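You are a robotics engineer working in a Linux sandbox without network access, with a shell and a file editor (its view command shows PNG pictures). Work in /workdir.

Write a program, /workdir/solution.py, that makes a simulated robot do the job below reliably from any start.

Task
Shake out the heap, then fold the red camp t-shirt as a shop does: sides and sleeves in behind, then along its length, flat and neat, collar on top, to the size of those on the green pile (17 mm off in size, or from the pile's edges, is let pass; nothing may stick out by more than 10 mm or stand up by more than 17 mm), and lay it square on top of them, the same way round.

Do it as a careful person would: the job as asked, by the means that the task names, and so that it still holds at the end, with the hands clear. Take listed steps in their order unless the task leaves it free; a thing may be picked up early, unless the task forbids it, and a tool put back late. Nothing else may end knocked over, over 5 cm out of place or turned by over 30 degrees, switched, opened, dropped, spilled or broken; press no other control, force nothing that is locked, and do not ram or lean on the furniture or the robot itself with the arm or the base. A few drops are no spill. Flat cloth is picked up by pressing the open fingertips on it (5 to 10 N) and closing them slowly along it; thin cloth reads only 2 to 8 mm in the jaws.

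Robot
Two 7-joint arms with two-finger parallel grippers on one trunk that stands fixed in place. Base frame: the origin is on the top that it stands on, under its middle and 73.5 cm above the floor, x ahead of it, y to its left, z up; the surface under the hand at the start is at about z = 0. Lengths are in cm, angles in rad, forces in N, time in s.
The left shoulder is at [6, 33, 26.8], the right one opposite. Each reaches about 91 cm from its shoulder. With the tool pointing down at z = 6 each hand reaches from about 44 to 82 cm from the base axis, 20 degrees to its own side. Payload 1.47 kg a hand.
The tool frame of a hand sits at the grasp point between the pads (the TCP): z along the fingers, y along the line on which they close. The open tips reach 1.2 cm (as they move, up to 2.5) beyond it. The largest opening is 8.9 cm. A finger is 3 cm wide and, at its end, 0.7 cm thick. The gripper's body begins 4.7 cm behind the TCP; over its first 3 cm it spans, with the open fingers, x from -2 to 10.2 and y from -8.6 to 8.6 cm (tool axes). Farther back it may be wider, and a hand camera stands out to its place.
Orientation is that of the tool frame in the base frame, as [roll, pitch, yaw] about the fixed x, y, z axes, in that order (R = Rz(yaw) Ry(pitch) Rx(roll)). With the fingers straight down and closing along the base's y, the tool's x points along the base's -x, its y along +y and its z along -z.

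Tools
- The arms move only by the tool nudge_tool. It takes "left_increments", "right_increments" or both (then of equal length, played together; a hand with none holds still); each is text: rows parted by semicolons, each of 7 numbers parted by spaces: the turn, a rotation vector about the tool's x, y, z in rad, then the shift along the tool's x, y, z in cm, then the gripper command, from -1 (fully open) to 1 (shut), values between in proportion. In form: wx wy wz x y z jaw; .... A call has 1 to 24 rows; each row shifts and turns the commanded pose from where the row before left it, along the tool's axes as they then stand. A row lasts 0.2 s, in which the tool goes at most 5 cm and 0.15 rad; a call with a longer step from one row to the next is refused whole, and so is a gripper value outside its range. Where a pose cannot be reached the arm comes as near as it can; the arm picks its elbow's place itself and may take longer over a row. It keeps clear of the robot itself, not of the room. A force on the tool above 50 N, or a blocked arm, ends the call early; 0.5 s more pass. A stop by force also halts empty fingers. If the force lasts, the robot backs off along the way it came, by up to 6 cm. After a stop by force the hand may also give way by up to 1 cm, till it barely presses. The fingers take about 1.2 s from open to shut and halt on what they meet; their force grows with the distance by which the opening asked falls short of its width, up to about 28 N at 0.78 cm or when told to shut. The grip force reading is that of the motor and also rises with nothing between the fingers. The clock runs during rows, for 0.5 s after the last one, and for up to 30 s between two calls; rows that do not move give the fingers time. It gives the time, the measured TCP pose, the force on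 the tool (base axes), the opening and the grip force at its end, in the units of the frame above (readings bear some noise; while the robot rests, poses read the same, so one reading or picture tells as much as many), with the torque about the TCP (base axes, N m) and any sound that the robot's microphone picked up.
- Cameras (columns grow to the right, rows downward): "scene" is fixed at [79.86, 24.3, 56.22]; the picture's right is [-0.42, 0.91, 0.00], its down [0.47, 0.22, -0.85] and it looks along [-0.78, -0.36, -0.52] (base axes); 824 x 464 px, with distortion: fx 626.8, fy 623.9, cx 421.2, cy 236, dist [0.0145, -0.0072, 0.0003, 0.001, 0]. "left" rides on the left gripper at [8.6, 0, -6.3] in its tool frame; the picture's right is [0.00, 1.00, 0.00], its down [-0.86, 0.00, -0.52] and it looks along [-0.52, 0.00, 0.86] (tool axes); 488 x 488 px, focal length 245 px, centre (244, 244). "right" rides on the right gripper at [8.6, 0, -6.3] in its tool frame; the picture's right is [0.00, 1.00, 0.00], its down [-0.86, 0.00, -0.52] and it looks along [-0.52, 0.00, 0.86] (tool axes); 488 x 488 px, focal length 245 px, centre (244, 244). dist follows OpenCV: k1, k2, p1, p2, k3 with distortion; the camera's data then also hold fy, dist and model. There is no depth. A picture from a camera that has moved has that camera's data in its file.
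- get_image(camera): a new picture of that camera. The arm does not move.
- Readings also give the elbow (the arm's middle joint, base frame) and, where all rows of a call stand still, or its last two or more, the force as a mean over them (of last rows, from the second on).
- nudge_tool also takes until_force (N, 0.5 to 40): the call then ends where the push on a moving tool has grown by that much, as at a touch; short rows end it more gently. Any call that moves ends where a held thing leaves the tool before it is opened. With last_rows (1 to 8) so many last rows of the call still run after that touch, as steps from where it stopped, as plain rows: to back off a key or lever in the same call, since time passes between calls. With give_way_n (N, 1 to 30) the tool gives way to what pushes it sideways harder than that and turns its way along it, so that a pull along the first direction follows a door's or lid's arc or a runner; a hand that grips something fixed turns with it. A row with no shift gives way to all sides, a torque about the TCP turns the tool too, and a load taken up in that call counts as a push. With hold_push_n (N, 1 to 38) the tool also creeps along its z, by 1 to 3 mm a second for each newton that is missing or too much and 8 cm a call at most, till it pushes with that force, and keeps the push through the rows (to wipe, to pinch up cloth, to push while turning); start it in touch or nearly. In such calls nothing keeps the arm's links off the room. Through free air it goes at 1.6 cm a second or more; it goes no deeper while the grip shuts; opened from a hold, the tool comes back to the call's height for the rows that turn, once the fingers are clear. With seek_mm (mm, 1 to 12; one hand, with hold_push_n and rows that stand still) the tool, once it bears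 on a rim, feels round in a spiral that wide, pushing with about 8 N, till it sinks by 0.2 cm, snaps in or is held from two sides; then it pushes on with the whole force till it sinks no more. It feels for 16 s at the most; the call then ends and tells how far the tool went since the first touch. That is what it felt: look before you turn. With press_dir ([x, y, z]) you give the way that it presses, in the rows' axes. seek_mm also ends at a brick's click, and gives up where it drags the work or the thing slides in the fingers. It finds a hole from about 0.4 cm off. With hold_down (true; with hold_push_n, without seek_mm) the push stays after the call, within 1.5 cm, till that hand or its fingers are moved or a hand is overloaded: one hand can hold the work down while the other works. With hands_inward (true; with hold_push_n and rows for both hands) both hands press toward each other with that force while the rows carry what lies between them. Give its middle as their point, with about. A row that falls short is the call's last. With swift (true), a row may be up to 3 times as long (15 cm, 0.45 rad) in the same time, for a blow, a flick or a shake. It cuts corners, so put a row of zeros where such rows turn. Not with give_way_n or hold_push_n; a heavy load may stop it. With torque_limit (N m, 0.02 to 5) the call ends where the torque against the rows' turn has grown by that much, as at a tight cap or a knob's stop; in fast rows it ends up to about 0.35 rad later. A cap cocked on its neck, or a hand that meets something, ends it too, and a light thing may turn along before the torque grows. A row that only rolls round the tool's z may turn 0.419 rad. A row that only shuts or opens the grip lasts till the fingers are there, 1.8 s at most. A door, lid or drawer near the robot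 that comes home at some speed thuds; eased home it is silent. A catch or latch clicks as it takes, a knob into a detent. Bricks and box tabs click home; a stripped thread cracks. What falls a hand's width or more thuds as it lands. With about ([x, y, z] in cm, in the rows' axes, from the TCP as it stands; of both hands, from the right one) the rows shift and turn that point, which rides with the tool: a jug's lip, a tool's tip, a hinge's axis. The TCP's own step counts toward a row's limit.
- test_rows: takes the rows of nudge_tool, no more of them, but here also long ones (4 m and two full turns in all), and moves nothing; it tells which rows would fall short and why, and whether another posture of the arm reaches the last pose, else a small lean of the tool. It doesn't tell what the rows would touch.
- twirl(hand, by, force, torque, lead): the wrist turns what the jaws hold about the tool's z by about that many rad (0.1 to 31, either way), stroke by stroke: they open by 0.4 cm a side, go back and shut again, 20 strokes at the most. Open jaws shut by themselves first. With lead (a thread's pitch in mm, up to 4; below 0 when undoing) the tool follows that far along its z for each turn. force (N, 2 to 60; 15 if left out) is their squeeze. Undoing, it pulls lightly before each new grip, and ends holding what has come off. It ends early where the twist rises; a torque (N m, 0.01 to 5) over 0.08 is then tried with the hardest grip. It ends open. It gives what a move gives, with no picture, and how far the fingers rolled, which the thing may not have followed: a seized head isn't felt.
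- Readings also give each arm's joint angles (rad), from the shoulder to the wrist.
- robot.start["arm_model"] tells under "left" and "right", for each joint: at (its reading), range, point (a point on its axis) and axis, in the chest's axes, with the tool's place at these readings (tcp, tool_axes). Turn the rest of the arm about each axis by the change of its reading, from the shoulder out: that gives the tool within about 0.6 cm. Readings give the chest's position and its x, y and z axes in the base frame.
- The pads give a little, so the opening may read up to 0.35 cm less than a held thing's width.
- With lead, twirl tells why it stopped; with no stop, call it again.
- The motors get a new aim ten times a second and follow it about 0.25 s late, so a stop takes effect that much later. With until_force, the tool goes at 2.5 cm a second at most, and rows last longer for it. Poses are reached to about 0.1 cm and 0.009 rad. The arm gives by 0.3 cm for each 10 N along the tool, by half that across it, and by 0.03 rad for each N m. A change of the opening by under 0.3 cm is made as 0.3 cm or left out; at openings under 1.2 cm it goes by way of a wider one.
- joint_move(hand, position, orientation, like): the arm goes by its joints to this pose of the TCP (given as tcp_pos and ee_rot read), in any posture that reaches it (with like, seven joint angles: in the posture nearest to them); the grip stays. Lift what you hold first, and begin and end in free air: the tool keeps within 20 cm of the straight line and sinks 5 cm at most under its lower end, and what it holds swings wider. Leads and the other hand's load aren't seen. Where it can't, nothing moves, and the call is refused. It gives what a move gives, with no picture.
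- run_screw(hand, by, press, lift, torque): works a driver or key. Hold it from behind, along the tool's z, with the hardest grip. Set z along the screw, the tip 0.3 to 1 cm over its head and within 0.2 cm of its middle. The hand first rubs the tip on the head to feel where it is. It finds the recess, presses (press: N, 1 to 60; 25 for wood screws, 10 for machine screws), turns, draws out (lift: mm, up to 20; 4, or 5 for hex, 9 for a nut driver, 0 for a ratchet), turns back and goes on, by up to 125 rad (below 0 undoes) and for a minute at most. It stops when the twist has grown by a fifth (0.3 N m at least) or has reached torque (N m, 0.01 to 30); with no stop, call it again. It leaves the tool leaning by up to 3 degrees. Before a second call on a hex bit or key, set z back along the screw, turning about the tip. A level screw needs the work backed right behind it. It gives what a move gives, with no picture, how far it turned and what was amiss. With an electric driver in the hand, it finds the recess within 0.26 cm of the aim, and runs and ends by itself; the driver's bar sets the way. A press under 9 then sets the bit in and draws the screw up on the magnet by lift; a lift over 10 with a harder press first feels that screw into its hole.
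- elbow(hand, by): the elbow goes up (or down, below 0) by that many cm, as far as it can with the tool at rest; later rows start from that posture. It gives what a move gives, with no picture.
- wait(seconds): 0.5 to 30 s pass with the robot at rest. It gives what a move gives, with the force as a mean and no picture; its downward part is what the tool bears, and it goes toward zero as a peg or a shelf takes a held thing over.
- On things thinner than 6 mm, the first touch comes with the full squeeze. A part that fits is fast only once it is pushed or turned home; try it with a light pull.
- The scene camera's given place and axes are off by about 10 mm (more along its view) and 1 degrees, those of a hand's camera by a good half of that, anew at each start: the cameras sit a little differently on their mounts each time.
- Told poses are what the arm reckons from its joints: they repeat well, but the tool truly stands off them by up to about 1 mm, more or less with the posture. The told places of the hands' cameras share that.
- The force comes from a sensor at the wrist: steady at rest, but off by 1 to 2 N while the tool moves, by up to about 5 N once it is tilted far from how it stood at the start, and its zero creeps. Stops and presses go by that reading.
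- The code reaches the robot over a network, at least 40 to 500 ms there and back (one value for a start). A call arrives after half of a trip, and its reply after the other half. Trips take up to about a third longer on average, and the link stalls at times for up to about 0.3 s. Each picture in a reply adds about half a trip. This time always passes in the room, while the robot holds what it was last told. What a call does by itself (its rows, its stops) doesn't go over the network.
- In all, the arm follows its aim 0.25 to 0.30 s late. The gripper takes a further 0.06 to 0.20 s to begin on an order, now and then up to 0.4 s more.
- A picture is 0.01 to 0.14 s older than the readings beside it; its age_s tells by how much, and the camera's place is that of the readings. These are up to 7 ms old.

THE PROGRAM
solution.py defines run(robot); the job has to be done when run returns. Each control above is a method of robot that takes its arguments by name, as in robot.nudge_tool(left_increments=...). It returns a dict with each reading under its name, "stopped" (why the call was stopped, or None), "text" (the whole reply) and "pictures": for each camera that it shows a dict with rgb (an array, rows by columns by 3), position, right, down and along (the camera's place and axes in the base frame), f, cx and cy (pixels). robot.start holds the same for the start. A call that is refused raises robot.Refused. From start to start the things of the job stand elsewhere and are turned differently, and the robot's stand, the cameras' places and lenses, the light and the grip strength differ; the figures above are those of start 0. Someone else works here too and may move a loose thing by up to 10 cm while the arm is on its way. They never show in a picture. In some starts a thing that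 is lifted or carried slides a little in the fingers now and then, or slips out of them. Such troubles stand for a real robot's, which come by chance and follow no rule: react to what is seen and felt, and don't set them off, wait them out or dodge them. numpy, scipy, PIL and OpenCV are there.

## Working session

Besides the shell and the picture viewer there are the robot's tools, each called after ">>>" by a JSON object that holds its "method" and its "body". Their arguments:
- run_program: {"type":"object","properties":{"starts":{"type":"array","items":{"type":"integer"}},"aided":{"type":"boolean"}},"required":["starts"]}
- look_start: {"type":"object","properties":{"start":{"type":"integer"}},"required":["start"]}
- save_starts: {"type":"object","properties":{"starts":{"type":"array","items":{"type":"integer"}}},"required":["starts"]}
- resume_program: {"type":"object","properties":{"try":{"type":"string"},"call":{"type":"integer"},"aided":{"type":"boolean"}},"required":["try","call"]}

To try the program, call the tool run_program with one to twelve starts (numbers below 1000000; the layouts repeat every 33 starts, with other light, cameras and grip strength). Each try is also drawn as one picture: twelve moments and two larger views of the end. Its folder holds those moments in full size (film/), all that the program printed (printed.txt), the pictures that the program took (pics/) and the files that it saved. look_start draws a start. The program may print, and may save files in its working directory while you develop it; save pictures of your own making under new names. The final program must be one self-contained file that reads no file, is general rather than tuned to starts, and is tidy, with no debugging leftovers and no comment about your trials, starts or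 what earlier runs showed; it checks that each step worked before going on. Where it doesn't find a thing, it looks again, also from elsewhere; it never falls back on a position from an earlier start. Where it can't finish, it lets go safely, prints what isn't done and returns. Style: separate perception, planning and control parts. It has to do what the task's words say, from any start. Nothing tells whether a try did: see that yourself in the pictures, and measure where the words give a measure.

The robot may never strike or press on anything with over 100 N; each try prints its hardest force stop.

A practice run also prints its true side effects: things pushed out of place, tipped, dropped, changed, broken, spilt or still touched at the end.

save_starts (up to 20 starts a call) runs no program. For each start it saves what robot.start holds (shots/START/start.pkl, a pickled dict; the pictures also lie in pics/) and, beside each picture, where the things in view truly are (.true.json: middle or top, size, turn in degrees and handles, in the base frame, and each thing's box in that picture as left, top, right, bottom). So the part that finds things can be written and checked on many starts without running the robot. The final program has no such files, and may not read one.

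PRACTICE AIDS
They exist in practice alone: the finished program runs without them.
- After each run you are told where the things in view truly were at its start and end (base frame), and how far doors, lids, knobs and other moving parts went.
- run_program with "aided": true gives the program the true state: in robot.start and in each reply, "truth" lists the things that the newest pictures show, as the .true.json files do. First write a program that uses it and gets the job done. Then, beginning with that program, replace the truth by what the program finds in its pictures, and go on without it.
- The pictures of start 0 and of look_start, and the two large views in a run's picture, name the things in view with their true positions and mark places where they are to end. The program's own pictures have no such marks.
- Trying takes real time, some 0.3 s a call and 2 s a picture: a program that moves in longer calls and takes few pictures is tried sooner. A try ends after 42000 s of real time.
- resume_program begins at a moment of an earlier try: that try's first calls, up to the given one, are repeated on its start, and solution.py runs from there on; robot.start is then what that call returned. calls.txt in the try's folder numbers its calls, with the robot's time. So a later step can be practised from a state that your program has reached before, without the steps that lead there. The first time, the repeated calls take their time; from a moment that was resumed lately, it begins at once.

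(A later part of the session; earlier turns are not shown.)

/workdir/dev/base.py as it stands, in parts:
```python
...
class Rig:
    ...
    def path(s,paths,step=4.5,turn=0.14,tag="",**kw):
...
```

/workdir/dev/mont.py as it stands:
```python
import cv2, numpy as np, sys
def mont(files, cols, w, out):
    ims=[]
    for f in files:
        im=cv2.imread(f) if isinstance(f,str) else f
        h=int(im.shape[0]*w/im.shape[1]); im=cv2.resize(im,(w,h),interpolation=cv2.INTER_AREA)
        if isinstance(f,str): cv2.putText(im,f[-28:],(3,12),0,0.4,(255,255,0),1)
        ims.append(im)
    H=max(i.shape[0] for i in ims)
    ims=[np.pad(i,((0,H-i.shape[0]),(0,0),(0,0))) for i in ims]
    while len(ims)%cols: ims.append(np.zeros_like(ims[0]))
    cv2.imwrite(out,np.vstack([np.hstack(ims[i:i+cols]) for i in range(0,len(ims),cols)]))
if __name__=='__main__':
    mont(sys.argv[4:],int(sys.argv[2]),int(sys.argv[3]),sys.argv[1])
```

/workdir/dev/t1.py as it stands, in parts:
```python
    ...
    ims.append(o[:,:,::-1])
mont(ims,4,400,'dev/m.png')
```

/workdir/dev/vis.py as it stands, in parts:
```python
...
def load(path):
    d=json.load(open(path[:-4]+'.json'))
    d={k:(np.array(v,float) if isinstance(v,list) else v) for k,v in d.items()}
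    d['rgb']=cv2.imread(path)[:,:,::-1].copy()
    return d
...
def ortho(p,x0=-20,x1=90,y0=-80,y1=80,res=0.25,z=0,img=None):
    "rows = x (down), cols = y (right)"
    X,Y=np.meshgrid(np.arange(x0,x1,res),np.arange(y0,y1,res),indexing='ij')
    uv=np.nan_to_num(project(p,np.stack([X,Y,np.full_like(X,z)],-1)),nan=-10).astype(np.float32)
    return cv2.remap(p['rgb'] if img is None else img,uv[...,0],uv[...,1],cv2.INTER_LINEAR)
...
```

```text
tip [ 36.5 -15. ] [0.39095501 0.92040979] len 35.42950747611375
[18] approach t=63.9 real=769 stop=None pics=[] | l [30.02, 33.01, 45.01] F[0.2, 0.0, 0.1] g8.88 | r [35.56, -16.51, 3.32] F[0.1, -0.1, 5.5] g3.96
[19] press t=64.9 real=785 stop=None pics=[] | l [30.02, 33.02, 45.0] F[0.3, 0.1, -0.2] g8.88 | r [35.53, -16.49, 3.34] F[0.0, -0.2, 5.2] g3.96
[20] close t=71.7 real=901 stop=None pics=[] | l [30.02, 33.01, 45.0] F[0.2, 0.0, 0.1] g8.88 | r [35.56, -16.46, 3.14] F[0.4, -0.1, 5.4] g0.32
[21] lift t=76.1 real=954 stop=None pics=[] | l [30.03, 33.01, 45.0] F[0.2, -0.1, 0.1] g8.88 | r [42.26, -0.18, 71.69] F[0.5, 0.4, -1.3] g0.28
[22] shake t=78.5 real=977 stop=None pics=[] | l [30.03, 33.02, 45.0] F[0.4, 0.1, 0.3] g8.88 | r [41.98, -0.03, 71.97] F[0.7, 0.6, -1.4] g0.28
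[23] look scene None real=979
   truth {'centre': [44.8, 1.3, 48.7], 'corners': [[48.0, 8.3, 47.5], [37.1, 2.5, 27.4], [42.0, -7.3, 31.3], [51.2, 0.6, 54.1]], 'top_z': 73.0, 'own_corners': [[43.1, -3.6, 30.1], [37.0, -0.1, 27.5], [41.2, 4.4, 44.5], [45.3, -1.5, 52.1]], 'lies_open': 0.11, 'neck': [46.2, 3.8, 69.4]}
[24] lay t=84.7 real=1040 stop=None pics=[] | l [30.03, 33.01, 45.0] F[0.3, -0.2, 0.1] g8.88 | r [41.87, -49.97, 5.06] F[0.1, 0.4, 0.1] g0.28
[25] release t=89.7 real=1055 stop=None pics=[] | l [30.03, 33.01, 45.0] F[0.2, -0.4, 0.0] g8.88 | r [36.19, -20.02, 50.0] F[-0.5, -0.2, 0.2] g3.96
[26] look right None real=1056
   truth {'centre': [41.5, -30.4, 1.7], 'corners': [[46.6, -10.2, 1.0], [32.5, -10.0, 0.6], [38.0, -49.0, 1.5], [45.3, -49.9, 1.6]], 'top_z': 5.4, 'own_corners': [[39.9, -17.6, 0.3], [32.6, -13.4, 0.2], [38.4, -26.0, 3.6], [40.7, -32.4, 0.5]], 'lies_open': 0.42, 'neck': [43.9, -47.8, 2.0]}

start 11: the program ran to its end; ended at 94 s after 26 calls; force stops 0; side effects: none; picture: runs/007_start11/film.png
truly, at the start (base frame, cm): red camp t-shirt middle [43.7, 0.0, 2.9], its own corners (two of the hem, then the upper outer ends) [[39.0, 3.4, 0.1], [45.3, 2.1, 0.1], [52.3, 2.1, 0.2], [36.5, -2.2, 0.1]], the middle of its top edge [49.5, -1.4, 1.7], 20% lying open; folded green t-shirt middle [49.7, 37.9, 4.0], turned 106.0 degrees; folded green t-shirt middle [49.8, 37.1, 1.9], turned 104.0 degrees; shirt board middle [50.0, 37.7, 0.5], turned 105.0 degrees
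truly, at the end (base frame, cm): red camp t-shirt middle [40.9, -34.3, 1.7], its own corners (two of the hem, then the upper outer ends) [[39.4, -30.8, 2.7], [37.5, -47.5, 3.8], [46.7, -32.5, 0.1], [39.2, -29.0, 0.1]], the middle of its top edge [36.7, -20.4, 0.6], 31% lying open
, 'top_z': 73.0, 'own_corners': [[42.4, 4.4, 37.5], [37.6, -4.5, 21.7], [44.8, 2.2, 24.0], [44.3, 1.2, 71.8]], 'lies_open': 0.13, 'neck': [48.2, -3.9, 47.9]}
[15] lay t=62.5 real=1016 stop=None pics=[] | l [29.98, 32.99, 44.96] F[0.0, -0.2, 0.1] g8.88 | r [41.87, -49.68, 4.95] F[-0.1, -0.3, -0.2] g0.4
[16] release t=67.7 real=1037 stop=None pics=[] | l [29.98, 32.99, 44.96] F[0.1, -0.1, 0.5] g8.88 | r [35.96, -20.2, 50.05] F[0.6, -0.1, -0.5] g4.0
[17] look right None real=1037
   truth {'centre': [41.3, -28.8, 1.4], 'corners': [[34.9, -13.0, 0.9], [36.3, -49.2, 0.2], [42.4, -54.2, 0.6], [53.7, -12.7, 0.6]], 'top_z': 4.1, 'own_corners': [[45.1, -22.0, 1.6], [33.9, -18.8, 0.1], [46.6, -10.6, 0.1], [41.7, -53.3, 0.5]], 'lies_open': 0.42, 'neck': [40.3, -30.7, 0.2]}
tip [ 36.   -12.75] [0.42665623 0.90441388] len 37.730127219504574
[18] approach t=71.4 real=1042 stop=None pics=[] | l [29.98, 32.98, 44.96] F[0.0, -0.2, 0.4] g8.88 | r [35.34, -14.3, 3.07] F[0.0, 0.0, 0.5] g4.04
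[19] press t=72.6 real=1050 stop=None pics=[] | l [29.98, 32.98, 44.96] F[0.0, -0.2, 0.4] g8.88 | r [35.37, -14.28, 2.91] F[-0.5, -0.6, 3.8] g4.04
[20] close t=75.7 real=1078 stop=None pics=[] | l [29.98, 32.98, 44.96] F[0.0, -0.1, 0.1] g8.88 | r [35.49, -14.24, 2.95] F[0.9, -0.4, 5.6] g0.4
[21] lift t=80.1 real=1114 stop=None pics=[] | l [29.98, 32.98, 44.96] F[0.1, -0.2, 0.1] g8.88 | r [42.29, -0.1, 71.71] F[-0.2, 0.6, 0.5] g0.4
[22] shake t=82.9 real=1134 stop=None pics=[] | l [29.99, 32.99, 44.96] F[0.1, -0.3, 0.2] g8.88 | r [41.98, -0.03, 71.87] F[0.0, 0.2, 0.0] g0.4
[23] look scene None real=1137
   truth {'centre': [44.6, 0.6, 50.1], 'corners': [[45.7, 11.0, 36.7], [33.9, 1.3, 45.2], [45.1, -9.1, 28.9], [51.9, 2.1, 44.9]], 'top_z': 73.2, 'own_corners': [[43.6, 2.1, 43.5], [42.1, 3.3, 66.7], [44.9, -6.0, 47.3], [45.8, -7.8, 28.6]], 'lies_open': 0.14, 'neck': [43.4, 10.3, 38.9]}
[24] lay t=89.5 real=1187 stop=None pics=[] | l [29.98, 32.99, 44.96] F[-0.2, -0.2, 0.0] g8.88 | r [42.21, -49.79, 5.03] F[-0.2, 0.2, -0.2] g0.4
[25] release t=93.9 real=1206 stop=None pics=[] | l [29.98, 32.98, 44.97] F[-0.4, -0.4, 0.3] g8.88 | r [36.03, -20.19, 50.09] F[0.5, 0.1, -0.8] g4.0
[26] look right None real=1206
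   truth {'centre': [40.9, -34.3, 1.7], 'corners': [[38.4, -17.8, 1.4], [35.2, -49.3, 2.6], [44.7, -50.5, 2.1], [45.7, -19.7, 0.8]], 'top_z': 4.5, 'own_corners': [[39.4, -30.8, 2.7], [37.5, -47.5, 3.8], [46.7, -32.5, 0.1], [39.2, -29.0, 0.1]], 'lies_open': 0.31, 'neck': [36.7, -20.4, 0.6]}

start 23: the program ran to its end; ended at 92 s after 27 calls; force stops 0; side effects: none; picture: runs/007_start23/film.png
truly, at the start (base frame, cm): red camp t-shirt middle [51.1, -12.2, 2.9], its own corners (two of the hem, then the upper outer ends) [[45.6, -10.1, 0.1], [52.0, -9.7, 0.1], [58.7, -7.7, 0.2], [44.7, -16.2, 0.1]], the middle of its top edge [57.0, -12.0, 1.7], 20% lying open; folded green t-shirt middle [50.7, 27.0, 4.0], turned 86.0 degrees; folded green t-shirt middle [50.8, 27.1, 1.9], turned 84.0 degrees; shirt board middle [50.9, 26.7, 0.5], turned 85.0 degrees
truly, at the end (base frame, cm): red camp t-shirt middle [38.6, -31.8, 1.3], its own corners (two of the hem, then the upper outer ends) [[41.3, -6.9, 1.1], [35.0, -27.2, 0.1], [40.5, -54.6, 0.1], [41.5, -17.9, 0.9]], the middle of its top edge [43.5, -42.1, 0.2], 37% lying open
.1, 'neck': [39.3, -5.8, 28.0]}
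[15] lay t=55.7 real=696 stop=None pics=[] | l [30.09, 32.98, 45.0] F[0.0, 0.0, 0.1] g8.88 | r [42.04, -49.79, 4.81] F[-0.2, -0.1, 0.4] g0.53
[16] release t=60.2 real=731 stop=None pics=[] | l [30.09, 32.97, 45.01] F[0.0, -0.1, 0.1] g8.88 | r [35.84, -20.17, 50.17] F[0.8, -0.3, 0.4] g3.92
[17] look right None real=732
   truth {'centre': [37.9, -30.4, 1.5], 'corners': [[38.3, -11.1, 1.1], [30.2, -10.2, 0.9], [37.2, -50.7, 1.7], [45.4, -49.8, 0.2]], 'top_z': 5.6, 'own_corners': [[45.4, -49.8, 0.2], [48.5, -35.5, 1.3], [37.2, -10.7, 1.1], [49.7, -28.6, 0.2]], 'lies_open': 0.39, 'neck': [35.0, -23.9, 0.1]}
tip [ 31. -11.] [-0.61547218  0.78815861] len 40.52159917870962
[18] approach t=65.7 real=739 stop=None pics=[] | l [30.09, 32.97, 45.01] F[0.1, 0.0, 0.1] g8.88 | r [31.85, -11.99, 3.11] F[0.2, -0.7, 0.5] g3.92
[19] press t=67.0 real=755 stop=None pics=[] | l [30.09, 32.97, 45.0] F[0.1, -0.1, 0.1] g8.88 | r [31.86, -11.98, 2.83] F[-0.5, -0.4, 2.8] g3.95
[20] close t=70.0 real=803 stop=None pics=[] | l [30.09, 32.97, 45.01] F[0.1, 0.0, 0.2] g8.88 | r [31.86, -11.93, 2.87] F[-0.4, -0.9, 5.9] g0.59
[21] lift t=75.8 real=885 stop=None pics=[] | l [30.09, 32.97, 45.0] F[0.1, 0.0, 0.0] g8.88 | r [41.98, -0.87, 67.92] F[0.1, 0.3, -1.5] g0.53
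[22] lift t=77.2 real=904 stop=None pics=[] | l [30.09, 32.97, 45.01] F[0.1, -0.1, 0.1] g8.88 | r [41.89, -0.33, 71.93] F[-0.3, -0.3, -1.5] g0.53
[23] shake t=80.0 real=941 stop=None pics=[] | l [30.09, 32.97, 45.0] F[0.1, -0.1, 0.3] g8.88 | r [42.05, 0.04, 71.97] F[-0.2, 0.0, -1.4] g0.53
[24] look scene None real=947
   truth {'centre': [42.9, 0.9, 47.3], 'corners': [[44.9, 8.0, 27.0], [35.8, -2.4, 36.7], [36.6, -5.6, 37.1], [49.0, 3.9, 30.3]], 'top_z': 72.9, 'own_corners': [[42.0, 6.9, 22.2], [36.0, -4.6, 37.1], [47.1, 0.6, 68.2], [42.8, -2.5, 31.3]], 'lies_open': 0.09, 'neck': [48.0, 0.0, 56.4]}
[25] lay t=86.2 real=1024 stop=None pics=[] | l [30.09, 32.96, 45.0] F[0.0, 0.1, 0.2] g8.88 | r [41.55, -50.15, 5.06] F[-0.1, -0.1, 0.3] g0.53
[26] release t=90.7 real=1045 stop=None pics=[] | l [30.09, 32.97, 45.01] F[0.0, 0.0, 0.3] g8.88 | r [36.03, -20.1, 50.13] F[0.9, -0.8, 0.1] g4.0
[27] look right None real=1046
   truth {'centre': [38.6, -31.8, 1.3], 'corners': [[43.0, -8.4, 0.9], [41.3, -6.9, 1.1], [38.6, -54.6, 0.3], [41.8, -53.8, 1.6]], 'top_z': 4.4, 'own_corners': [[41.3, -6.9, 1.1], [35.0, -27.2, 0.1], [40.5, -54.6, 0.1], [41.5, -17.9, 0.9]], 'lies_open': 0.37, 'neck': [43.5, -42.1, 0.2]}

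start 29: the program ran to its end; ended at 84 s after 26 calls; force stops 0; side effects: none; picture: runs/007_start29/film.png
truly, at the start (base frame, cm): red camp t-shirt middle [50.3, 5.6, 2.9], its own corners (two of the hem, then the upper outer ends) [[44.6, 7.2, 0.1], [51.0, 8.1, 0.1], [57.6, 10.5, 0.2], [44.2, 1.1, 0.1]], the middle of its top edge [56.1, 6.2, 1.7], 20% lying open; folded green t-shirt middle [52.7, 46.8, 4.0], turned 78.0 degrees; folded green t-shirt middle [52.9, 46.8, 1.9], turned 75.0 degrees; shirt board middle [52.9, 46.5, 0.5], turned 77.0 degrees
truly, at the end (base frame, cm): red camp t-shirt middle [38.5, -31.4, 1.8], its own corners (two of the hem, then the upper outer ends) [[34.6, -14.7, 0.2], [32.3, -20.5, 1.7], [45.0, -46.1, 1.2], [45.0, -20.4, 1.5]], the middle of its top edge [45.0, -39.5, 0.2], 31% lying open
[51.8, 0.1, 39.8]], 'top_z': 73.3, 'own_corners': [[43.2, 0.8, 73.3], [47.0, 6.3, 46.0], [43.0, -3.3, 22.7], [44.0, 1.2, 70.3]], 'lies_open': 0.1, 'neck': [49.3, 1.6, 44.6]}
[15] lay t=52.2 real=733 stop=None pics=[] | l [30.04, 32.96, 45.0] F[0.0, -0.1, -0.2] g8.88 | r [42.01, -50.08, 5.2] F[0.2, 0.2, -0.1] g0.68
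[16] release t=56.5 real=770 stop=None pics=[] | l [30.03, 32.96, 45.0] F[-0.1, 0.1, -0.1] g8.88 | r [35.76, -20.07, 49.99] F[0.6, -0.3, 0.7] g4.0
[17] look right None real=771
   truth {'centre': [37.4, -35.1, 1.3], 'corners': [[32.8, -15.9, 2.0], [34.2, -48.8, 0.4], [44.2, -53.8, -1.1], [40.4, -16.9, 0.8]], 'top_z': 4.2, 'own_corners': [[44.2, -53.8, -1.1], [49.0, -31.8, 0.2], [40.3, -17.8, 0.1], [41.1, -51.8, -0.4]], 'lies_open': 0.37, 'neck': [43.5, -28.7, 1.6]}
tip [ 36.   -13.25] [0.41092336 0.91166989] len 37.23657476191923
[18] approach t=60.7 real=791 stop=None pics=[] | l [30.04, 32.96, 45.0] F[-0.2, 0.0, -0.1] g8.88 | r [35.02, -14.75, 3.05] F[0.2, 0.0, 1.6] g4.0
[19] press t=62.0 real=810 stop=None pics=[] | l [30.03, 32.96, 45.0] F[0.0, 0.0, -0.2] g8.88 | r [35.05, -14.73, 2.92] F[-0.5, -1.0, 5.2] g4.0
[20] close t=65.1 real=864 stop=None pics=[] | l [30.03, 32.96, 45.0] F[-0.2, 0.2, -0.1] g8.88 | r [35.07, -14.69, 2.97] F[0.3, 0.2, 6.5] g0.35
[21] lift t=69.4 real=918 stop=None pics=[] | l [30.04, 32.96, 45.0] F[-0.1, 0.1, 0.0] g8.88 | r [42.28, -0.02, 71.7] F[1.5, 3.3, -1.6] g0.35
[22] shake t=71.9 real=946 stop=None pics=[] | l [30.04, 32.97, 45.0] F[-0.2, 0.1, -0.1] g8.88 | r [41.99, -0.06, 72.05] F[1.4, 3.2, -1.5] g0.35
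[23] look scene None real=949
   truth {'centre': [43.0, 0.4, 47.5], 'corners': [[37.2, 7.4, 37.3], [37.2, -4.2, 28.9], [52.9, -1.0, 51.4], [52.5, 1.0, 51.0]], 'top_z': 72.7, 'own_corners': [[36.9, 0.8, 23.2], [36.6, 5.2, 37.2], [48.8, 4.5, 68.5], [47.4, -1.7, 31.0]], 'lies_open': 0.1, 'neck': [50.8, -0.3, 56.6]}
[24] lay t=78.2 real=1026 stop=None pics=[] | l [30.04, 32.96, 45.0] F[-0.1, 0.0, -0.1] g8.88 | r [41.9, -49.91, 5.06] F[0.0, 0.1, 0.0] g0.35
[25] release t=83.3 real=1050 stop=None pics=[] | l [30.03, 32.95, 45.0] F[0.0, 0.0, 0.1] g8.88 | r [35.89, -20.06, 49.92] F[0.7, -0.7, 0.7] g3.95
[26] look right None real=1051
   truth {'centre': [38.5, -31.4, 1.8], 'corners': [[44.7, -16.0, 2.4], [33.5, -14.5, 0.4], [37.7, -51.6, 1.6], [42.4, -52.9, 1.6]], 'top_z': 5.1, 'own_corners': [[34.6, -14.7, 0.2], [32.3, -20.5, 1.7], [45.0, -46.1, 1.2], [45.0, -20.4, 1.5]], 'lies_open': 0.31, 'neck': [45.0, -39.5, 0.2]}

start 8: the program ran to its end; ended at 91 s after 26 calls; force stops 0; side effects: none; picture: runs/007_start8/film.png
truly, at the start (base frame, cm): red camp t-shirt middle [41.7, -7.1, 2.9], its own corners (two of the hem, then the upper outer ends) [[36.8, -3.9, 0.1], [43.1, -4.9, 0.1], [50.1, -4.5, 0.2], [34.6, -9.6, 0.1]], the middle of its top edge [47.5, -8.3, 1.7], 20% lying open; folded green t-shirt middle [51.6, 40.8, 4.0], turned 76.0 degrees
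truly, at the end (base frame, cm): red camp t-shirt middle [40.1, -31.6, 1.8], its own corners (two of the hem, then the upper outer ends) [[44.1, -19.4, 1.0], [39.0, -18.7, 0.2], [32.9, -34.1, 2.7], [43.2, -28.2, 0.5]], the middle of its top edge [44.1, -49.8, 1.6], 34% lying open
 35.9]], 'top_z': 72.4, 'own_corners': [[43.0, 0.0, 67.4], [45.1, -2.0, 50.7], [46.4, 0.4, 24.4], [44.9, 6.5, 35.9]], 'lies_open': 0.13, 'neck': [39.7, 3.3, 25.2]}
[15] lay t=56.0 real=688 stop=None pics=[] | l [29.96, 32.96, 44.97] F[0.1, 0.3, 0.1] g8.88 | r [41.81, -50.2, 5.13] F[0.2, 0.2, 0.3] g0.36
[16] release t=60.6 real=716 stop=None pics=[] | l [29.97, 32.97, 44.97] F[0.1, 0.3, -0.2] g8.88 | r [36.01, -19.84, 49.91] F[0.0, 0.5, -0.2] g3.96
[17] look right None real=717
   truth {'centre': [39.5, -28.1, 1.8], 'corners': [[31.3, -12.8, 3.4], [39.0, -53.3, 0.5], [41.8, -53.0, 3.3], [50.4, -21.1, 1.1]], 'top_z': 5.1, 'own_corners': [[39.0, -53.3, 0.5], [43.7, -35.8, 0.5], [44.2, -19.1, 0.1], [44.3, -19.3, 3.2]], 'lies_open': 0.4, 'neck': [38.0, -11.0, 0.8]}
tip [ 36.   -10.25] [0.49627155 0.86816735] len 40.20027984977219
[18] approach t=64.3 real=726 stop=None pics=[] | l [29.96, 32.98, 44.97] F[0.0, 0.1, 0.0] g8.88 | r [34.91, -11.64, 3.17] F[-0.3, 0.0, 0.2] g3.96
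[19] press t=65.5 real=745 stop=None pics=[] | l [29.96, 32.97, 44.97] F[0.2, 0.4, -0.2] g8.88 | r [35.04, -11.56, 2.77] F[-0.9, -1.0, 4.9] g3.96
[20] close t=73.1 real=867 stop=None pics=[] | l [29.96, 32.97, 44.97] F[-0.3, 0.2, -0.1] g8.88 | r [35.09, -11.57, 2.83] F[0.4, -1.2, 6.4] g0.36
[21] lift t=77.3 real=918 stop=None pics=[] | l [29.97, 32.97, 44.97] F[0.0, 0.4, -0.4] g8.88 | r [41.85, 0.18, 71.66] F[-0.6, -0.2, -0.7] g0.32
[22] shake t=80.0 real=945 stop=None pics=[] | l [29.96, 32.97, 44.97] F[-0.1, 0.1, 0.0] g8.88 | r [41.99, 0.02, 72.01] F[-0.1, -0.4, -0.9] g0.32
[23] look scene None real=949
   truth {'centre': [43.7, 1.0, 48.8], 'corners': [[49.4, 5.6, 39.2], [36.3, 2.5, 50.8], [42.8, -7.4, 32.7], [51.9, 1.5, 50.9]], 'top_z': 73.1, 'own_corners': [[44.7, -4.4, 27.8], [37.9, -2.1, 29.9], [36.3, 2.5, 50.8], [44.1, -5.4, 47.0]], 'lies_open': 0.11, 'neck': [45.7, 2.2, 71.8]}
[24] lay t=85.9 real=1012 stop=None pics=[] | l [29.96, 32.97, 44.97] F[0.0, -0.1, -0.2] g8.88 | r [42.07, -50.01, 4.93] F[0.0, 0.0, -0.2] g0.32
[25] release t=90.3 real=1031 stop=None pics=[] | l [29.96, 32.97, 44.97] F[-0.3, -0.1, 0.1] g8.88 | r [35.89, -20.12, 50.21] F[0.4, 0.0, -0.5] g4.0
[26] look right None real=1032
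   truth {'centre': [40.1, -31.6, 1.8], 'corners': [[40.1, -10.2, 0.8], [36.5, -12.7, 0.7], [39.1, -52.3, 2.4], [44.3, -50.8, 2.7]], 'top_z': 6.6, 'own_corners': [[44.1, -19.4, 1.0], [39.0, -18.7, 0.2], [32.9, -34.1, 2.7], [43.2, -28.2, 0.5]], 'lies_open': 0.34, 'neck': [44.1, -49.8, 1.6]}

start 9: the program ran to its end; ended at 84 s after 26 calls; force stops 0; side effects: none; picture: runs/007_start9/film.png
truly, at the start (base frame, cm): red camp t-shirt middle [44.3, -8.7, 2.9], its own corners (two of the hem, then the upper outer ends) [[39.0, -6.2, 0.1], [45.4, -6.3, 0.1], [52.3, -5.0, 0.2], [37.6, -12.1, 0.1]], the middle of its top edge [50.2, -9.0, 1.7], 20% lying open; folded green t-shirt middle [44.1, 29.9, 4.0], turned 106.0 degrees; folded green t-shirt middle [44.3, 29.1, 1.9], turned 103.0 degrees; shirt board middle [44.5, 29.7, 0.5], turned 105.0 degrees
truly, at the end (base frame, cm): red camp t-shirt middle [37.2, -31.6, 1.2], its own corners (two of the hem, then the upper outer ends) [[32.4, -28.6, 2.3], [41.5, -49.0, 2.1], [51.8, -27.2, 0.7], [24.9, -12.2, 0.7]], the middle of its top edge [46.2, -18.6, 0.3], 46% lying open; folded green t-shirt middle [44.1, 29.9, 4.0], turned 106.0 degrees
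], 'top_z': 72.6, 'own_corners': [[42.1, -4.2, 37.7], [34.1, -0.9, 22.0], [44.5, -3.0, 23.4], [44.3, 1.1, 71.3]], 'lies_open': 0.12, 'neck': [47.2, -2.8, 46.6]}
[15] lay t=52.4 real=698 stop=None pics=[] | l [29.94, 33.03, 44.95] F[0.0, -0.1, -0.1] g8.88 | r [41.77, -50.03, 4.93] F[-0.2, 0.4, 0.0] g0.4
[16] release t=56.7 real=735 stop=None pics=[] | l [29.94, 33.02, 44.96] F[0.0, -0.1, -0.1] g8.88 | r [35.96, -19.91, 50.05] F[-0.2, -0.9, -0.1] g4.0
[17] look right None real=736
   truth {'centre': [39.4, -29.6, 1.6], 'corners': [[47.8, -16.9, 1.7], [30.1, -12.9, 0.3], [38.2, -51.9, 2.0], [42.5, -51.6, 3.0]], 'top_z': 4.6, 'own_corners': [[38.2, -23.4, 1.3], [31.0, -13.5, 0.2], [39.7, -19.4, 0.8], [42.5, -51.2, 2.4]], 'lies_open': 0.35, 'neck': [38.1, -31.2, 0.2]}
tip [33.75 -9.  ] [-0.0637589   0.99796533] len 41.82179455738359
[18] approach t=61.0 real=744 stop=None pics=[] | l [29.93, 33.03, 44.96] F[-0.2, -0.1, -0.1] g8.88 | r [33.76, -10.62, 3.08] F[-0.2, 0.1, 0.1] g4.0
[19] press t=62.2 real=758 stop=None pics=[] | l [29.94, 33.02, 44.96] F[-0.1, -0.2, 0.0] g8.88 | r [33.75, -10.64, 2.65] F[-0.4, -0.3, 1.7] g4.0
[20] close t=65.3 real=807 stop=None pics=[] | l [29.93, 33.02, 44.96] F[-0.2, -0.2, 0.0] g8.88 | r [33.89, -10.49, 2.69] F[0.6, -0.3, 6.4] g0.4
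[21] lift t=70.2 real=870 stop=None pics=[] | l [29.94, 33.02, 44.96] F[-0.2, -0.2, -0.2] g8.88 | r [42.33, 0.2, 71.61] F[0.7, -0.8, -1.5] g0.4
[22] shake t=72.8 real=898 stop=None pics=[] | l [29.94, 33.02, 44.95] F[-0.4, -0.1, -0.2] g8.88 | r [41.92, -0.06, 72.05] F[0.7, -0.9, -1.6] g0.4
[23] look scene None real=902
   truth {'centre': [42.7, 0.7, 46.4], 'corners': [[50.3, 7.4, 43.2], [33.3, 3.1, 33.5], [38.1, -4.5, 33.3], [51.3, -2.1, 30.4]], 'top_z': 72.4, 'own_corners': [[41.5, 6.4, 42.1], [43.3, 3.2, 68.7], [49.3, 6.7, 42.3], [33.8, 0.9, 24.4]], 'lies_open': 0.12, 'neck': [49.2, 0.5, 32.9]}
[24] lay t=78.6 real=968 stop=None pics=[] | l [29.94, 33.02, 44.95] F[-0.5, -0.1, -0.3] g8.88 | r [41.97, -50.07, 4.98] F[0.1, 0.4, 0.5] g0.4
[25] release t=83.3 real=994 stop=None pics=[] | l [29.94, 33.02, 44.96] F[-0.3, -0.2, -0.3] g8.88 | r [35.93, -20.06, 50.14] F[0.0, -1.2, -0.6] g4.0
[26] look right None real=995
   truth {'centre': [37.2, -31.6, 1.2], 'corners': [[43.8, -17.1, 1.0], [23.3, -13.2, 1.5], [40.6, -53.5, 2.3], [52.7, -27.9, 0.6]], 'top_z': 5.8, 'own_corners': [[32.4, -28.6, 2.3], [41.5, -49.0, 2.1], [51.8, -27.2, 0.7], [24.9, -12.2, 0.7]], 'lies_open': 0.46, 'neck': [46.2, -18.6, 0.3]}

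start 10: the program ran to its end; ended at 80 s after 26 calls; force stops 0; side effects: none; picture: runs/007_start10/film.png
truly, at the start (base frame, cm): red camp t-shirt middle [50.4, -9.4, 2.9], its own corners (two of the hem, then the upper outer ends) [[44.9, -7.3, 0.1], [51.3, -6.9, 0.1], [58.0, -5.0, 0.2], [44.0, -13.3, 0.1]], the middle of its top edge [56.3, -9.2, 1.7], 21% lying open; folded green t-shirt middle [50.9, 24.0, 4.0], turned 67.0 degrees; folded green t-shirt middle [51.0, 23.1, 1.9], turned 64.0 degrees; shirt board middle [51.0, 23.6, 0.5], turned 66.0 degrees
truly, at the end (base frame, cm): red camp t-shirt middle [39.9, -38.6, 1.9], its own corners (two of the hem, then the upper outer ends) [[44.4, -32.7, 2.3], [46.9, -36.7, 1.1], [32.6, -34.4, 0.1], [41.4, -23.2, 0.5]], the middle of its top edge [31.2, -30.1, 0.2], 26% lying open
2.9]], 'top_z': 73.5, 'own_corners': [[42.4, -5.4, 38.7], [50.2, -2.8, 35.9], [47.1, -2.5, 65.4], [45.2, 1.5, 72.5]], 'lies_open': 0.1, 'neck': [50.5, 2.3, 52.8]}
[15] lay t=50.7 real=696 stop=None pics=[] | l [30.01, 33.01, 44.98] F[0.2, -0.1, -0.3] g8.88 | r [42.02, -50.15, 5.03] F[-0.5, -0.3, -0.4] g0.33
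[16] release t=55.0 real=726 stop=None pics=[] | l [30.0, 33.01, 44.99] F[0.1, -0.2, -0.1] g8.88 | r [36.04, -20.05, 50.06] F[0.3, 0.3, -0.9] g4.05
[17] look right None real=727
   truth {'centre': [39.8, -37.8, 1.5], 'corners': [[41.2, -17.0, 1.1], [39.1, -53.4, 0.8], [44.6, -52.1, 1.0], [49.4, -20.4, 0.6]], 'top_z': 5.0, 'own_corners': [[43.9, -28.9, 0.2], [48.4, -20.0, 0.6], [45.2, -47.8, 0.1], [44.5, -50.3, 2.3]], 'lies_open': 0.31, 'neck': [45.2, -34.4, 0.9]}
tip [ 36.25 -29.25] [0.24748842 0.96889085] len 21.531953000134475
[18] approach t=58.6 real=737 stop=None pics=[] | l [30.0, 33.01, 44.99] F[0.0, -0.1, -0.2] g8.88 | r [35.5, -30.77, 3.21] F[-0.8, 0.4, 1.5] g4.05
[19] press t=59.7 real=757 stop=None pics=[] | l [30.0, 33.01, 44.98] F[0.1, -0.2, -0.2] g8.88 | r [35.58, -30.69, 3.06] F[-0.7, -0.8, 4.3] g4.05
[20] close t=62.6 real=812 stop=None pics=[] | l [30.0, 33.01, 44.99] F[0.0, -0.3, -0.2] g8.88 | r [35.76, -30.68, 2.98] F[1.0, -0.1, 5.8] g0.4
[21] lift t=67.3 real=883 stop=None pics=[] | l [30.01, 33.01, 44.99] F[0.0, -0.3, -0.1] g8.88 | r [42.29, -0.1, 71.65] F[0.3, -0.1, -1.5] g0.4
[22] shake t=69.8 real=915 stop=None pics=[] | l [30.01, 33.02, 44.98] F[0.1, -0.3, 0.0] g8.88 | r [41.99, -0.03, 72.02] F[-0.2, -0.1, -1.2] g0.4
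[23] look scene None real=918
   truth {'centre': [43.5, 1.0, 56.7], 'corners': [[39.9, 8.8, 65.3], [36.7, -5.0, 45.0], [45.3, -6.3, 47.2], [51.4, 1.9, 63.5]], 'top_z': 73.9, 'own_corners': [[48.5, 4.7, 51.5], [46.3, 5.9, 59.0], [44.3, -5.4, 46.3], [45.7, 1.6, 38.8]], 'lies_open': 0.12, 'neck': [40.2, -5.5, 46.1]}
[24] lay t=75.4 real=991 stop=None pics=[] | l [30.0, 33.01, 44.98] F[0.2, -0.5, -0.3] g8.88 | r [41.97, -50.09, 5.07] F[0.3, 0.2, 0.0] g0.4
[25] release t=79.8 real=1016 stop=None pics=[] | l [30.0, 33.01, 44.99] F[0.0, -0.5, -0.2] g8.88 | r [36.17, -19.97, 50.0] F[-0.2, -0.2, -1.0] g4.0
[26] look right None real=1017
   truth {'centre': [39.9, -38.6, 1.9], 'corners': [[46.2, -25.5, 1.0], [30.0, -29.7, 0.8], [37.5, -51.2, 4.0], [46.9, -47.6, 2.4]], 'top_z': 5.7, 'own_corners': [[44.4, -32.7, 2.3], [46.9, -36.7, 1.1], [32.6, -34.4, 0.1], [41.4, -23.2, 0.5]], 'lies_open': 0.26, 'neck': [31.2, -30.1, 0.2]}

start 16: the program ran to its end; ended at 87 s after 26 calls; force stops 0; side effects: none; picture: runs/007_start16/film.png
truly, at the start (base frame, cm): red camp t-shirt middle [46.2, -7.9, 2.9], its own corners (two of the hem, then the upper outer ends) [[41.6, -4.2, 0.1], [47.8, -5.8, 0.1], [54.8, -6.0, 0.2], [38.9, -9.7, 0.1]], the middle of its top edge [51.9, -9.5, 1.7], 20% lying open; folded green t-shirt middle [50.3, 27.1, 4.0], turned 103.0 degrees; folded green t-shirt middle [50.3, 26.2, 1.9], turned 100.0 degrees; shirt board middle [50.6, 26.9, 0.5], turned 101.0 degrees
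truly, at the end (base frame, cm): red camp t-shirt middle [42.1, -24.1, 1.5], its own corners (two of the hem, then the upper outer ends) [[42.8, -25.8, 3.2], [44.1, -48.2, 2.4], [42.2, -21.5, 0.1], [36.0, -10.1, 0.1]], the middle of its top edge [51.1, -9.9, 1.4], 45% lying open
4, 31.9]], 'top_z': 72.1, 'own_corners': [[45.5, -1.1, 36.1], [36.9, 4.3, 20.5], [41.6, -1.4, 22.0], [44.4, 1.3, 71.0]], 'lies_open': 0.12, 'neck': [46.3, -3.2, 44.7]}
[15] lay t=56.8 real=760 stop=None pics=[] | l [29.96, 32.97, 45.02] F[-0.1, 0.0, 0.1] g8.87 | r [41.79, -50.03, 4.96] F[0.2, 0.1, 0.1] g0.36
[16] release t=61.2 real=787 stop=None pics=[] | l [29.96, 32.98, 45.02] F[-0.1, 0.3, -0.1] g8.87 | r [35.66, -20.11, 50.06] F[0.0, -0.2, 0.0] g3.95
[17] look right None real=788
   truth {'centre': [39.4, -26.9, 1.8], 'corners': [[37.4, -4.4, 1.3], [38.5, -51.2, 2.0], [41.8, -52.1, 3.1], [46.2, -11.6, 1.0]], 'top_z': 5.9, 'own_corners': [[39.8, -20.8, 1.9], [37.6, -4.3, 0.2], [39.3, -12.2, 0.2], [41.9, -51.7, 1.9]], 'lies_open': 0.34, 'neck': [39.9, -28.7, 0.2]}
tip [36.25 -5.  ] [0.3261179 0.9453291] len 45.365873737865996
[18] approach t=64.8 real=793 stop=None pics=[] | l [29.96, 32.97, 45.03] F[-0.2, 0.1, -0.1] g8.87 | r [35.55, -6.66, 3.08] F[-0.4, -0.4, 0.0] g3.95
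[19] press t=65.8 real=807 stop=None pics=[] | l [29.96, 32.97, 45.02] F[-0.1, 0.2, -0.1] g8.87 | r [35.57, -6.64, 2.73] F[-0.2, -0.3, 1.7] g3.95
[20] close t=70.1 real=862 stop=None pics=[] | l [29.96, 32.97, 45.02] F[-0.1, -0.1, 0.0] g8.87 | r [35.71, -6.57, 2.74] F[0.6, -1.1, 6.0] g0.15
[21] lift t=74.4 real=908 stop=None pics=[] | l [29.96, 32.97, 45.02] F[-0.1, 0.2, 0.0] g8.87 | r [42.05, -0.2, 71.71] F[-0.2, 0.6, -1.5] g0.15
[22] shake t=76.9 real=930 stop=None pics=[] | l [29.96, 32.97, 45.02] F[0.2, 0.2, -0.1] g8.87 | r [41.97, 0.01, 71.99] F[-0.5, 0.1, -1.3] g0.15
[23] look scene None real=933
   truth {'centre': [45.2, 1.6, 42.0], 'corners': [[45.5, 11.4, 27.9], [36.3, -1.0, 38.7], [43.6, -8.6, 21.3], [54.3, -2.3, 37.3]], 'top_z': 72.5, 'own_corners': [[42.4, 8.4, 43.7], [43.7, 2.5, 70.9], [49.1, -2.1, 36.7], [44.6, -7.9, 21.1]], 'lies_open': 0.14, 'neck': [46.3, 10.8, 28.1]}
[24] lay t=82.4 real=990 stop=None pics=[] | l [29.96, 32.97, 45.02] F[0.0, 0.1, 0.0] g8.87 | r [41.94, -50.04, 4.93] F[0.8, -0.2, 0.0] g0.15
[25] release t=86.7 real=1006 stop=None pics=[] | l [29.96, 32.97, 45.03] F[-0.2, 0.3, -0.1] g8.87 | r [35.98, -20.11, 50.15] F[0.2, 0.5, -0.6] g3.95
[26] look right None real=1007
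   truth {'centre': [42.1, -24.1, 1.5], 'corners': [[35.3, -9.1, 0.6], [39.2, -49.9, 2.5], [42.9, -50.2, 2.2], [50.2, -6.8, 0.5]], 'top_z': 5.8, 'own_corners': [[42.8, -25.8, 3.2], [44.1, -48.2, 2.4], [42.2, -21.5, 0.1], [36.0, -10.1, 0.1]], 'lies_open': 0.45, 'neck': [51.1, -9.9, 1.4]}

start 22: the program ran to its end; ended at 88 s after 26 calls; force stops 0; side effects: none; picture: runs/007_start22/film.png
truly, at the start (base frame, cm): red camp t-shirt middle [41.0, -10.4, 2.9], its own corners (two of the hem, then the upper outer ends) [[36.3, -7.0, 0.1], [42.6, -8.3, 0.1], [49.6, -8.2, 0.2], [33.8, -12.6, 0.1]], the middle of its top edge [46.8, -11.8, 1.7], 20% lying open; folded green t-shirt middle [49.8, 31.6, 4.0], turned 69.0 degrees; folded green t-shirt middle [50.0, 30.9, 1.9], turned 66.0 degrees; shirt board middle [50.0, 31.2, 0.5], turned 67.0 degrees
truly, at the end (base frame, cm): red camp t-shirt middle [40.1, -29.7, 1.6], its own corners (two of the hem, then the upper outer ends) [[46.0, -11.2, 0.2], [40.0, -23.5, 3.6], [45.7, -46.3, 1.4], [42.6, -19.2, 0.1]], the middle of its top edge [38.3, -28.3, 3.2], 31% lying open
2.5], [51.3, -1.2, 41.8]], 'top_z': 72.5, 'own_corners': [[40.5, 4.8, 37.9], [40.9, -8.4, 22.0], [43.7, 2.6, 23.1], [44.0, 1.1, 71.4]], 'lies_open': 0.13, 'neck': [48.8, 0.9, 46.2]}
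[15] lay t=53.5 real=679 stop=None pics=[] | l [29.97, 33.03, 44.92] F[0.0, 0.0, 0.0] g8.88 | r [41.98, -50.27, 5.07] F[0.2, 0.6, 0.4] g0.36
[16] release t=57.9 real=711 stop=None pics=[] | l [29.97, 33.03, 44.93] F[0.1, -0.1, 0.1] g8.88 | r [36.13, -19.88, 50.06] F[0.0, 0.1, 0.0] g3.95
[17] look right None real=712
   truth {'centre': [37.8, -30.0, 1.8], 'corners': [[40.3, -7.4, 0.5], [32.0, -13.0, 0.8], [37.0, -54.0, 1.1], [39.9, -54.7, 2.7]], 'top_z': 5.3, 'own_corners': [[37.2, -22.0, 3.4], [40.7, -26.9, 0.2], [41.1, -8.2, 0.6], [39.6, -53.8, 2.6]], 'lies_open': 0.39, 'neck': [47.8, -31.2, 0.2]}
tip [ 36. -10.] [0.40467851 0.91445902] len 40.44749683231337
[18] approach t=61.4 real=718 stop=None pics=[] | l [29.97, 33.03, 44.93] F[-0.3, 0.2, 0.1] g8.88 | r [35.24, -11.49, 3.08] F[0.1, 0.0, 0.1] g3.95
[19] press t=62.6 real=729 stop=None pics=[] | l [29.97, 33.03, 44.93] F[0.0, 0.2, 0.0] g8.88 | r [35.2, -11.51, 2.66] F[-0.3, -0.2, 2.7] g3.95
[20] close t=70.1 real=845 stop=None pics=[] | l [29.97, 33.03, 44.93] F[0.0, 0.1, 0.2] g8.88 | r [35.32, -11.51, 2.7] F[0.5, 0.5, 5.0] g0.45
[21] lift t=74.3 real=905 stop=None pics=[] | l [29.97, 33.03, 44.93] F[-0.1, 0.2, 0.0] g8.88 | r [42.08, 0.02, 71.79] F[-0.1, 0.3, 0.0] g0.45
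[22] shake t=76.9 real=937 stop=None pics=[] | l [29.97, 33.03, 44.92] F[-0.4, 0.0, -0.4] g8.88 | r [41.99, -0.0, 71.94] F[-0.4, 0.4, 0.3] g0.45
[23] look scene None real=942
   truth {'centre': [43.5, 0.5, 45.9], 'corners': [[45.5, 9.8, 51.5], [36.3, 1.7, 37.7], [36.5, -4.8, 32.8], [48.0, -4.8, 26.1]], 'top_z': 73.1, 'own_corners': [[47.5, 2.0, 23.7], [43.3, 5.3, 40.2], [48.0, 1.3, 71.2], [48.4, -2.0, 25.2]], 'lies_open': 0.1, 'neck': [42.6, 7.7, 47.4]}
[24] lay t=82.7 real=1016 stop=None pics=[] | l [29.97, 33.03, 44.92] F[-0.1, 0.0, 0.0] g8.88 | r [42.06, -49.78, 4.85] F[0.2, 0.3, 0.4] g0.45
[25] release t=87.3 real=1038 stop=None pics=[] | l [29.97, 33.04, 44.93] F[-0.3, 0.0, -0.2] g8.88 | r [35.97, -19.91, 49.91] F[0.0, 0.7, 0.7] g4.03
[26] look right None real=1039
   truth {'centre': [40.1, -29.7, 1.6], 'corners': [[32.3, -17.1, 0.8], [38.9, -50.6, 1.9], [44.1, -50.4, 1.1], [46.0, -11.1, 1.3]], 'top_z': 5.8, 'own_corners': [[46.0, -11.2, 0.2], [40.0, -23.5, 3.6], [45.7, -46.3, 1.4], [42.6, -19.2, 0.1]], 'lies_open': 0.31, 'neck': [38.3, -28.3, 3.2]}
```

```bash
cd /workdir; cat > dev/t2.py <<'E'
import sys,re,ast; sys.path.insert(0,'dev')
from vis import *; from mont import mont
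ims=[]
for s in [1,6,17,19,11,23,29,8,9,16]:
    d=f'runs/007_start{s}'
    L=open(d+'/printed.txt').read().split('\n')
    tr=[ast.literal_eval(L[i+1].strip()[6:]) for i,l in enumerate(L) if 'look right' in l]
    fs=sorted(glob.glob(d+'/pics/*_right.png'))[1:]
    for f,t in zip(fs,tr):
        o=ortho(load(f),20,60,-60,0,res=0.19,z=1)
        for k,c in enumerate(t['own_corners']+[t['neck']]):
            cv2.putText(o,'HHSSN'[k],(int((c[1]+60)/0.19)-4,int((c[0]-20)/0.19)+4),0,0.45,(255,255,0),1)
        cv2.putText(o,str(s),(5,15),0,0.5,(255,255,255),2)
        ims.append(o[:,:,::-1])
mont(ims,6,316,'dev/m.png')
E
python3 dev/t2.py
```

```text
(no output)
```

View /workdir/dev/m.png

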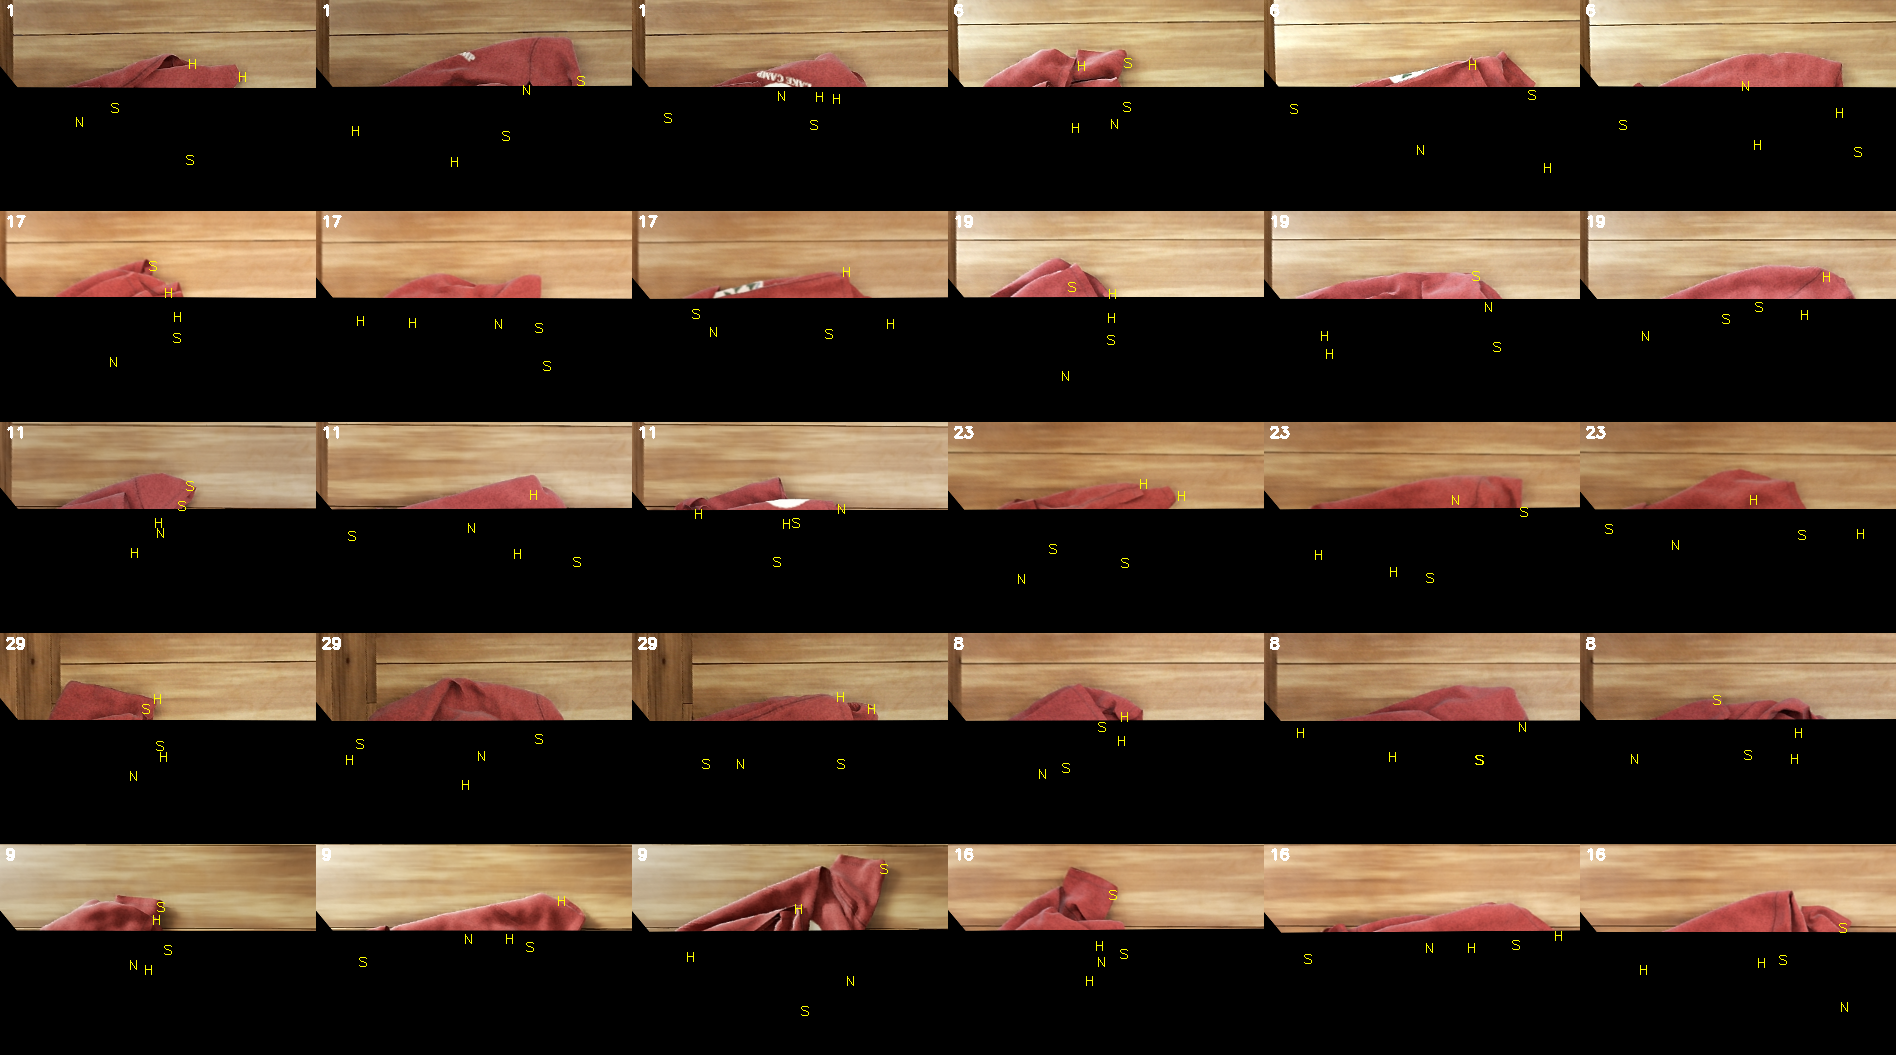

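```bash
cd /workdir && python3 - <<'E'
import cv2,sys,glob
sys.path.insert(0,'dev')
from mont import mont
fs=[sorted(glob.glob(f'runs/007_start{s}/film/*.png'))[-1] for s in (9,19,16,6)]
print(cv2.imread(fs[0]).shape)
mont(fs,2,824,'dev/m.png')
E
```

```text
(400, 640, 3)
```

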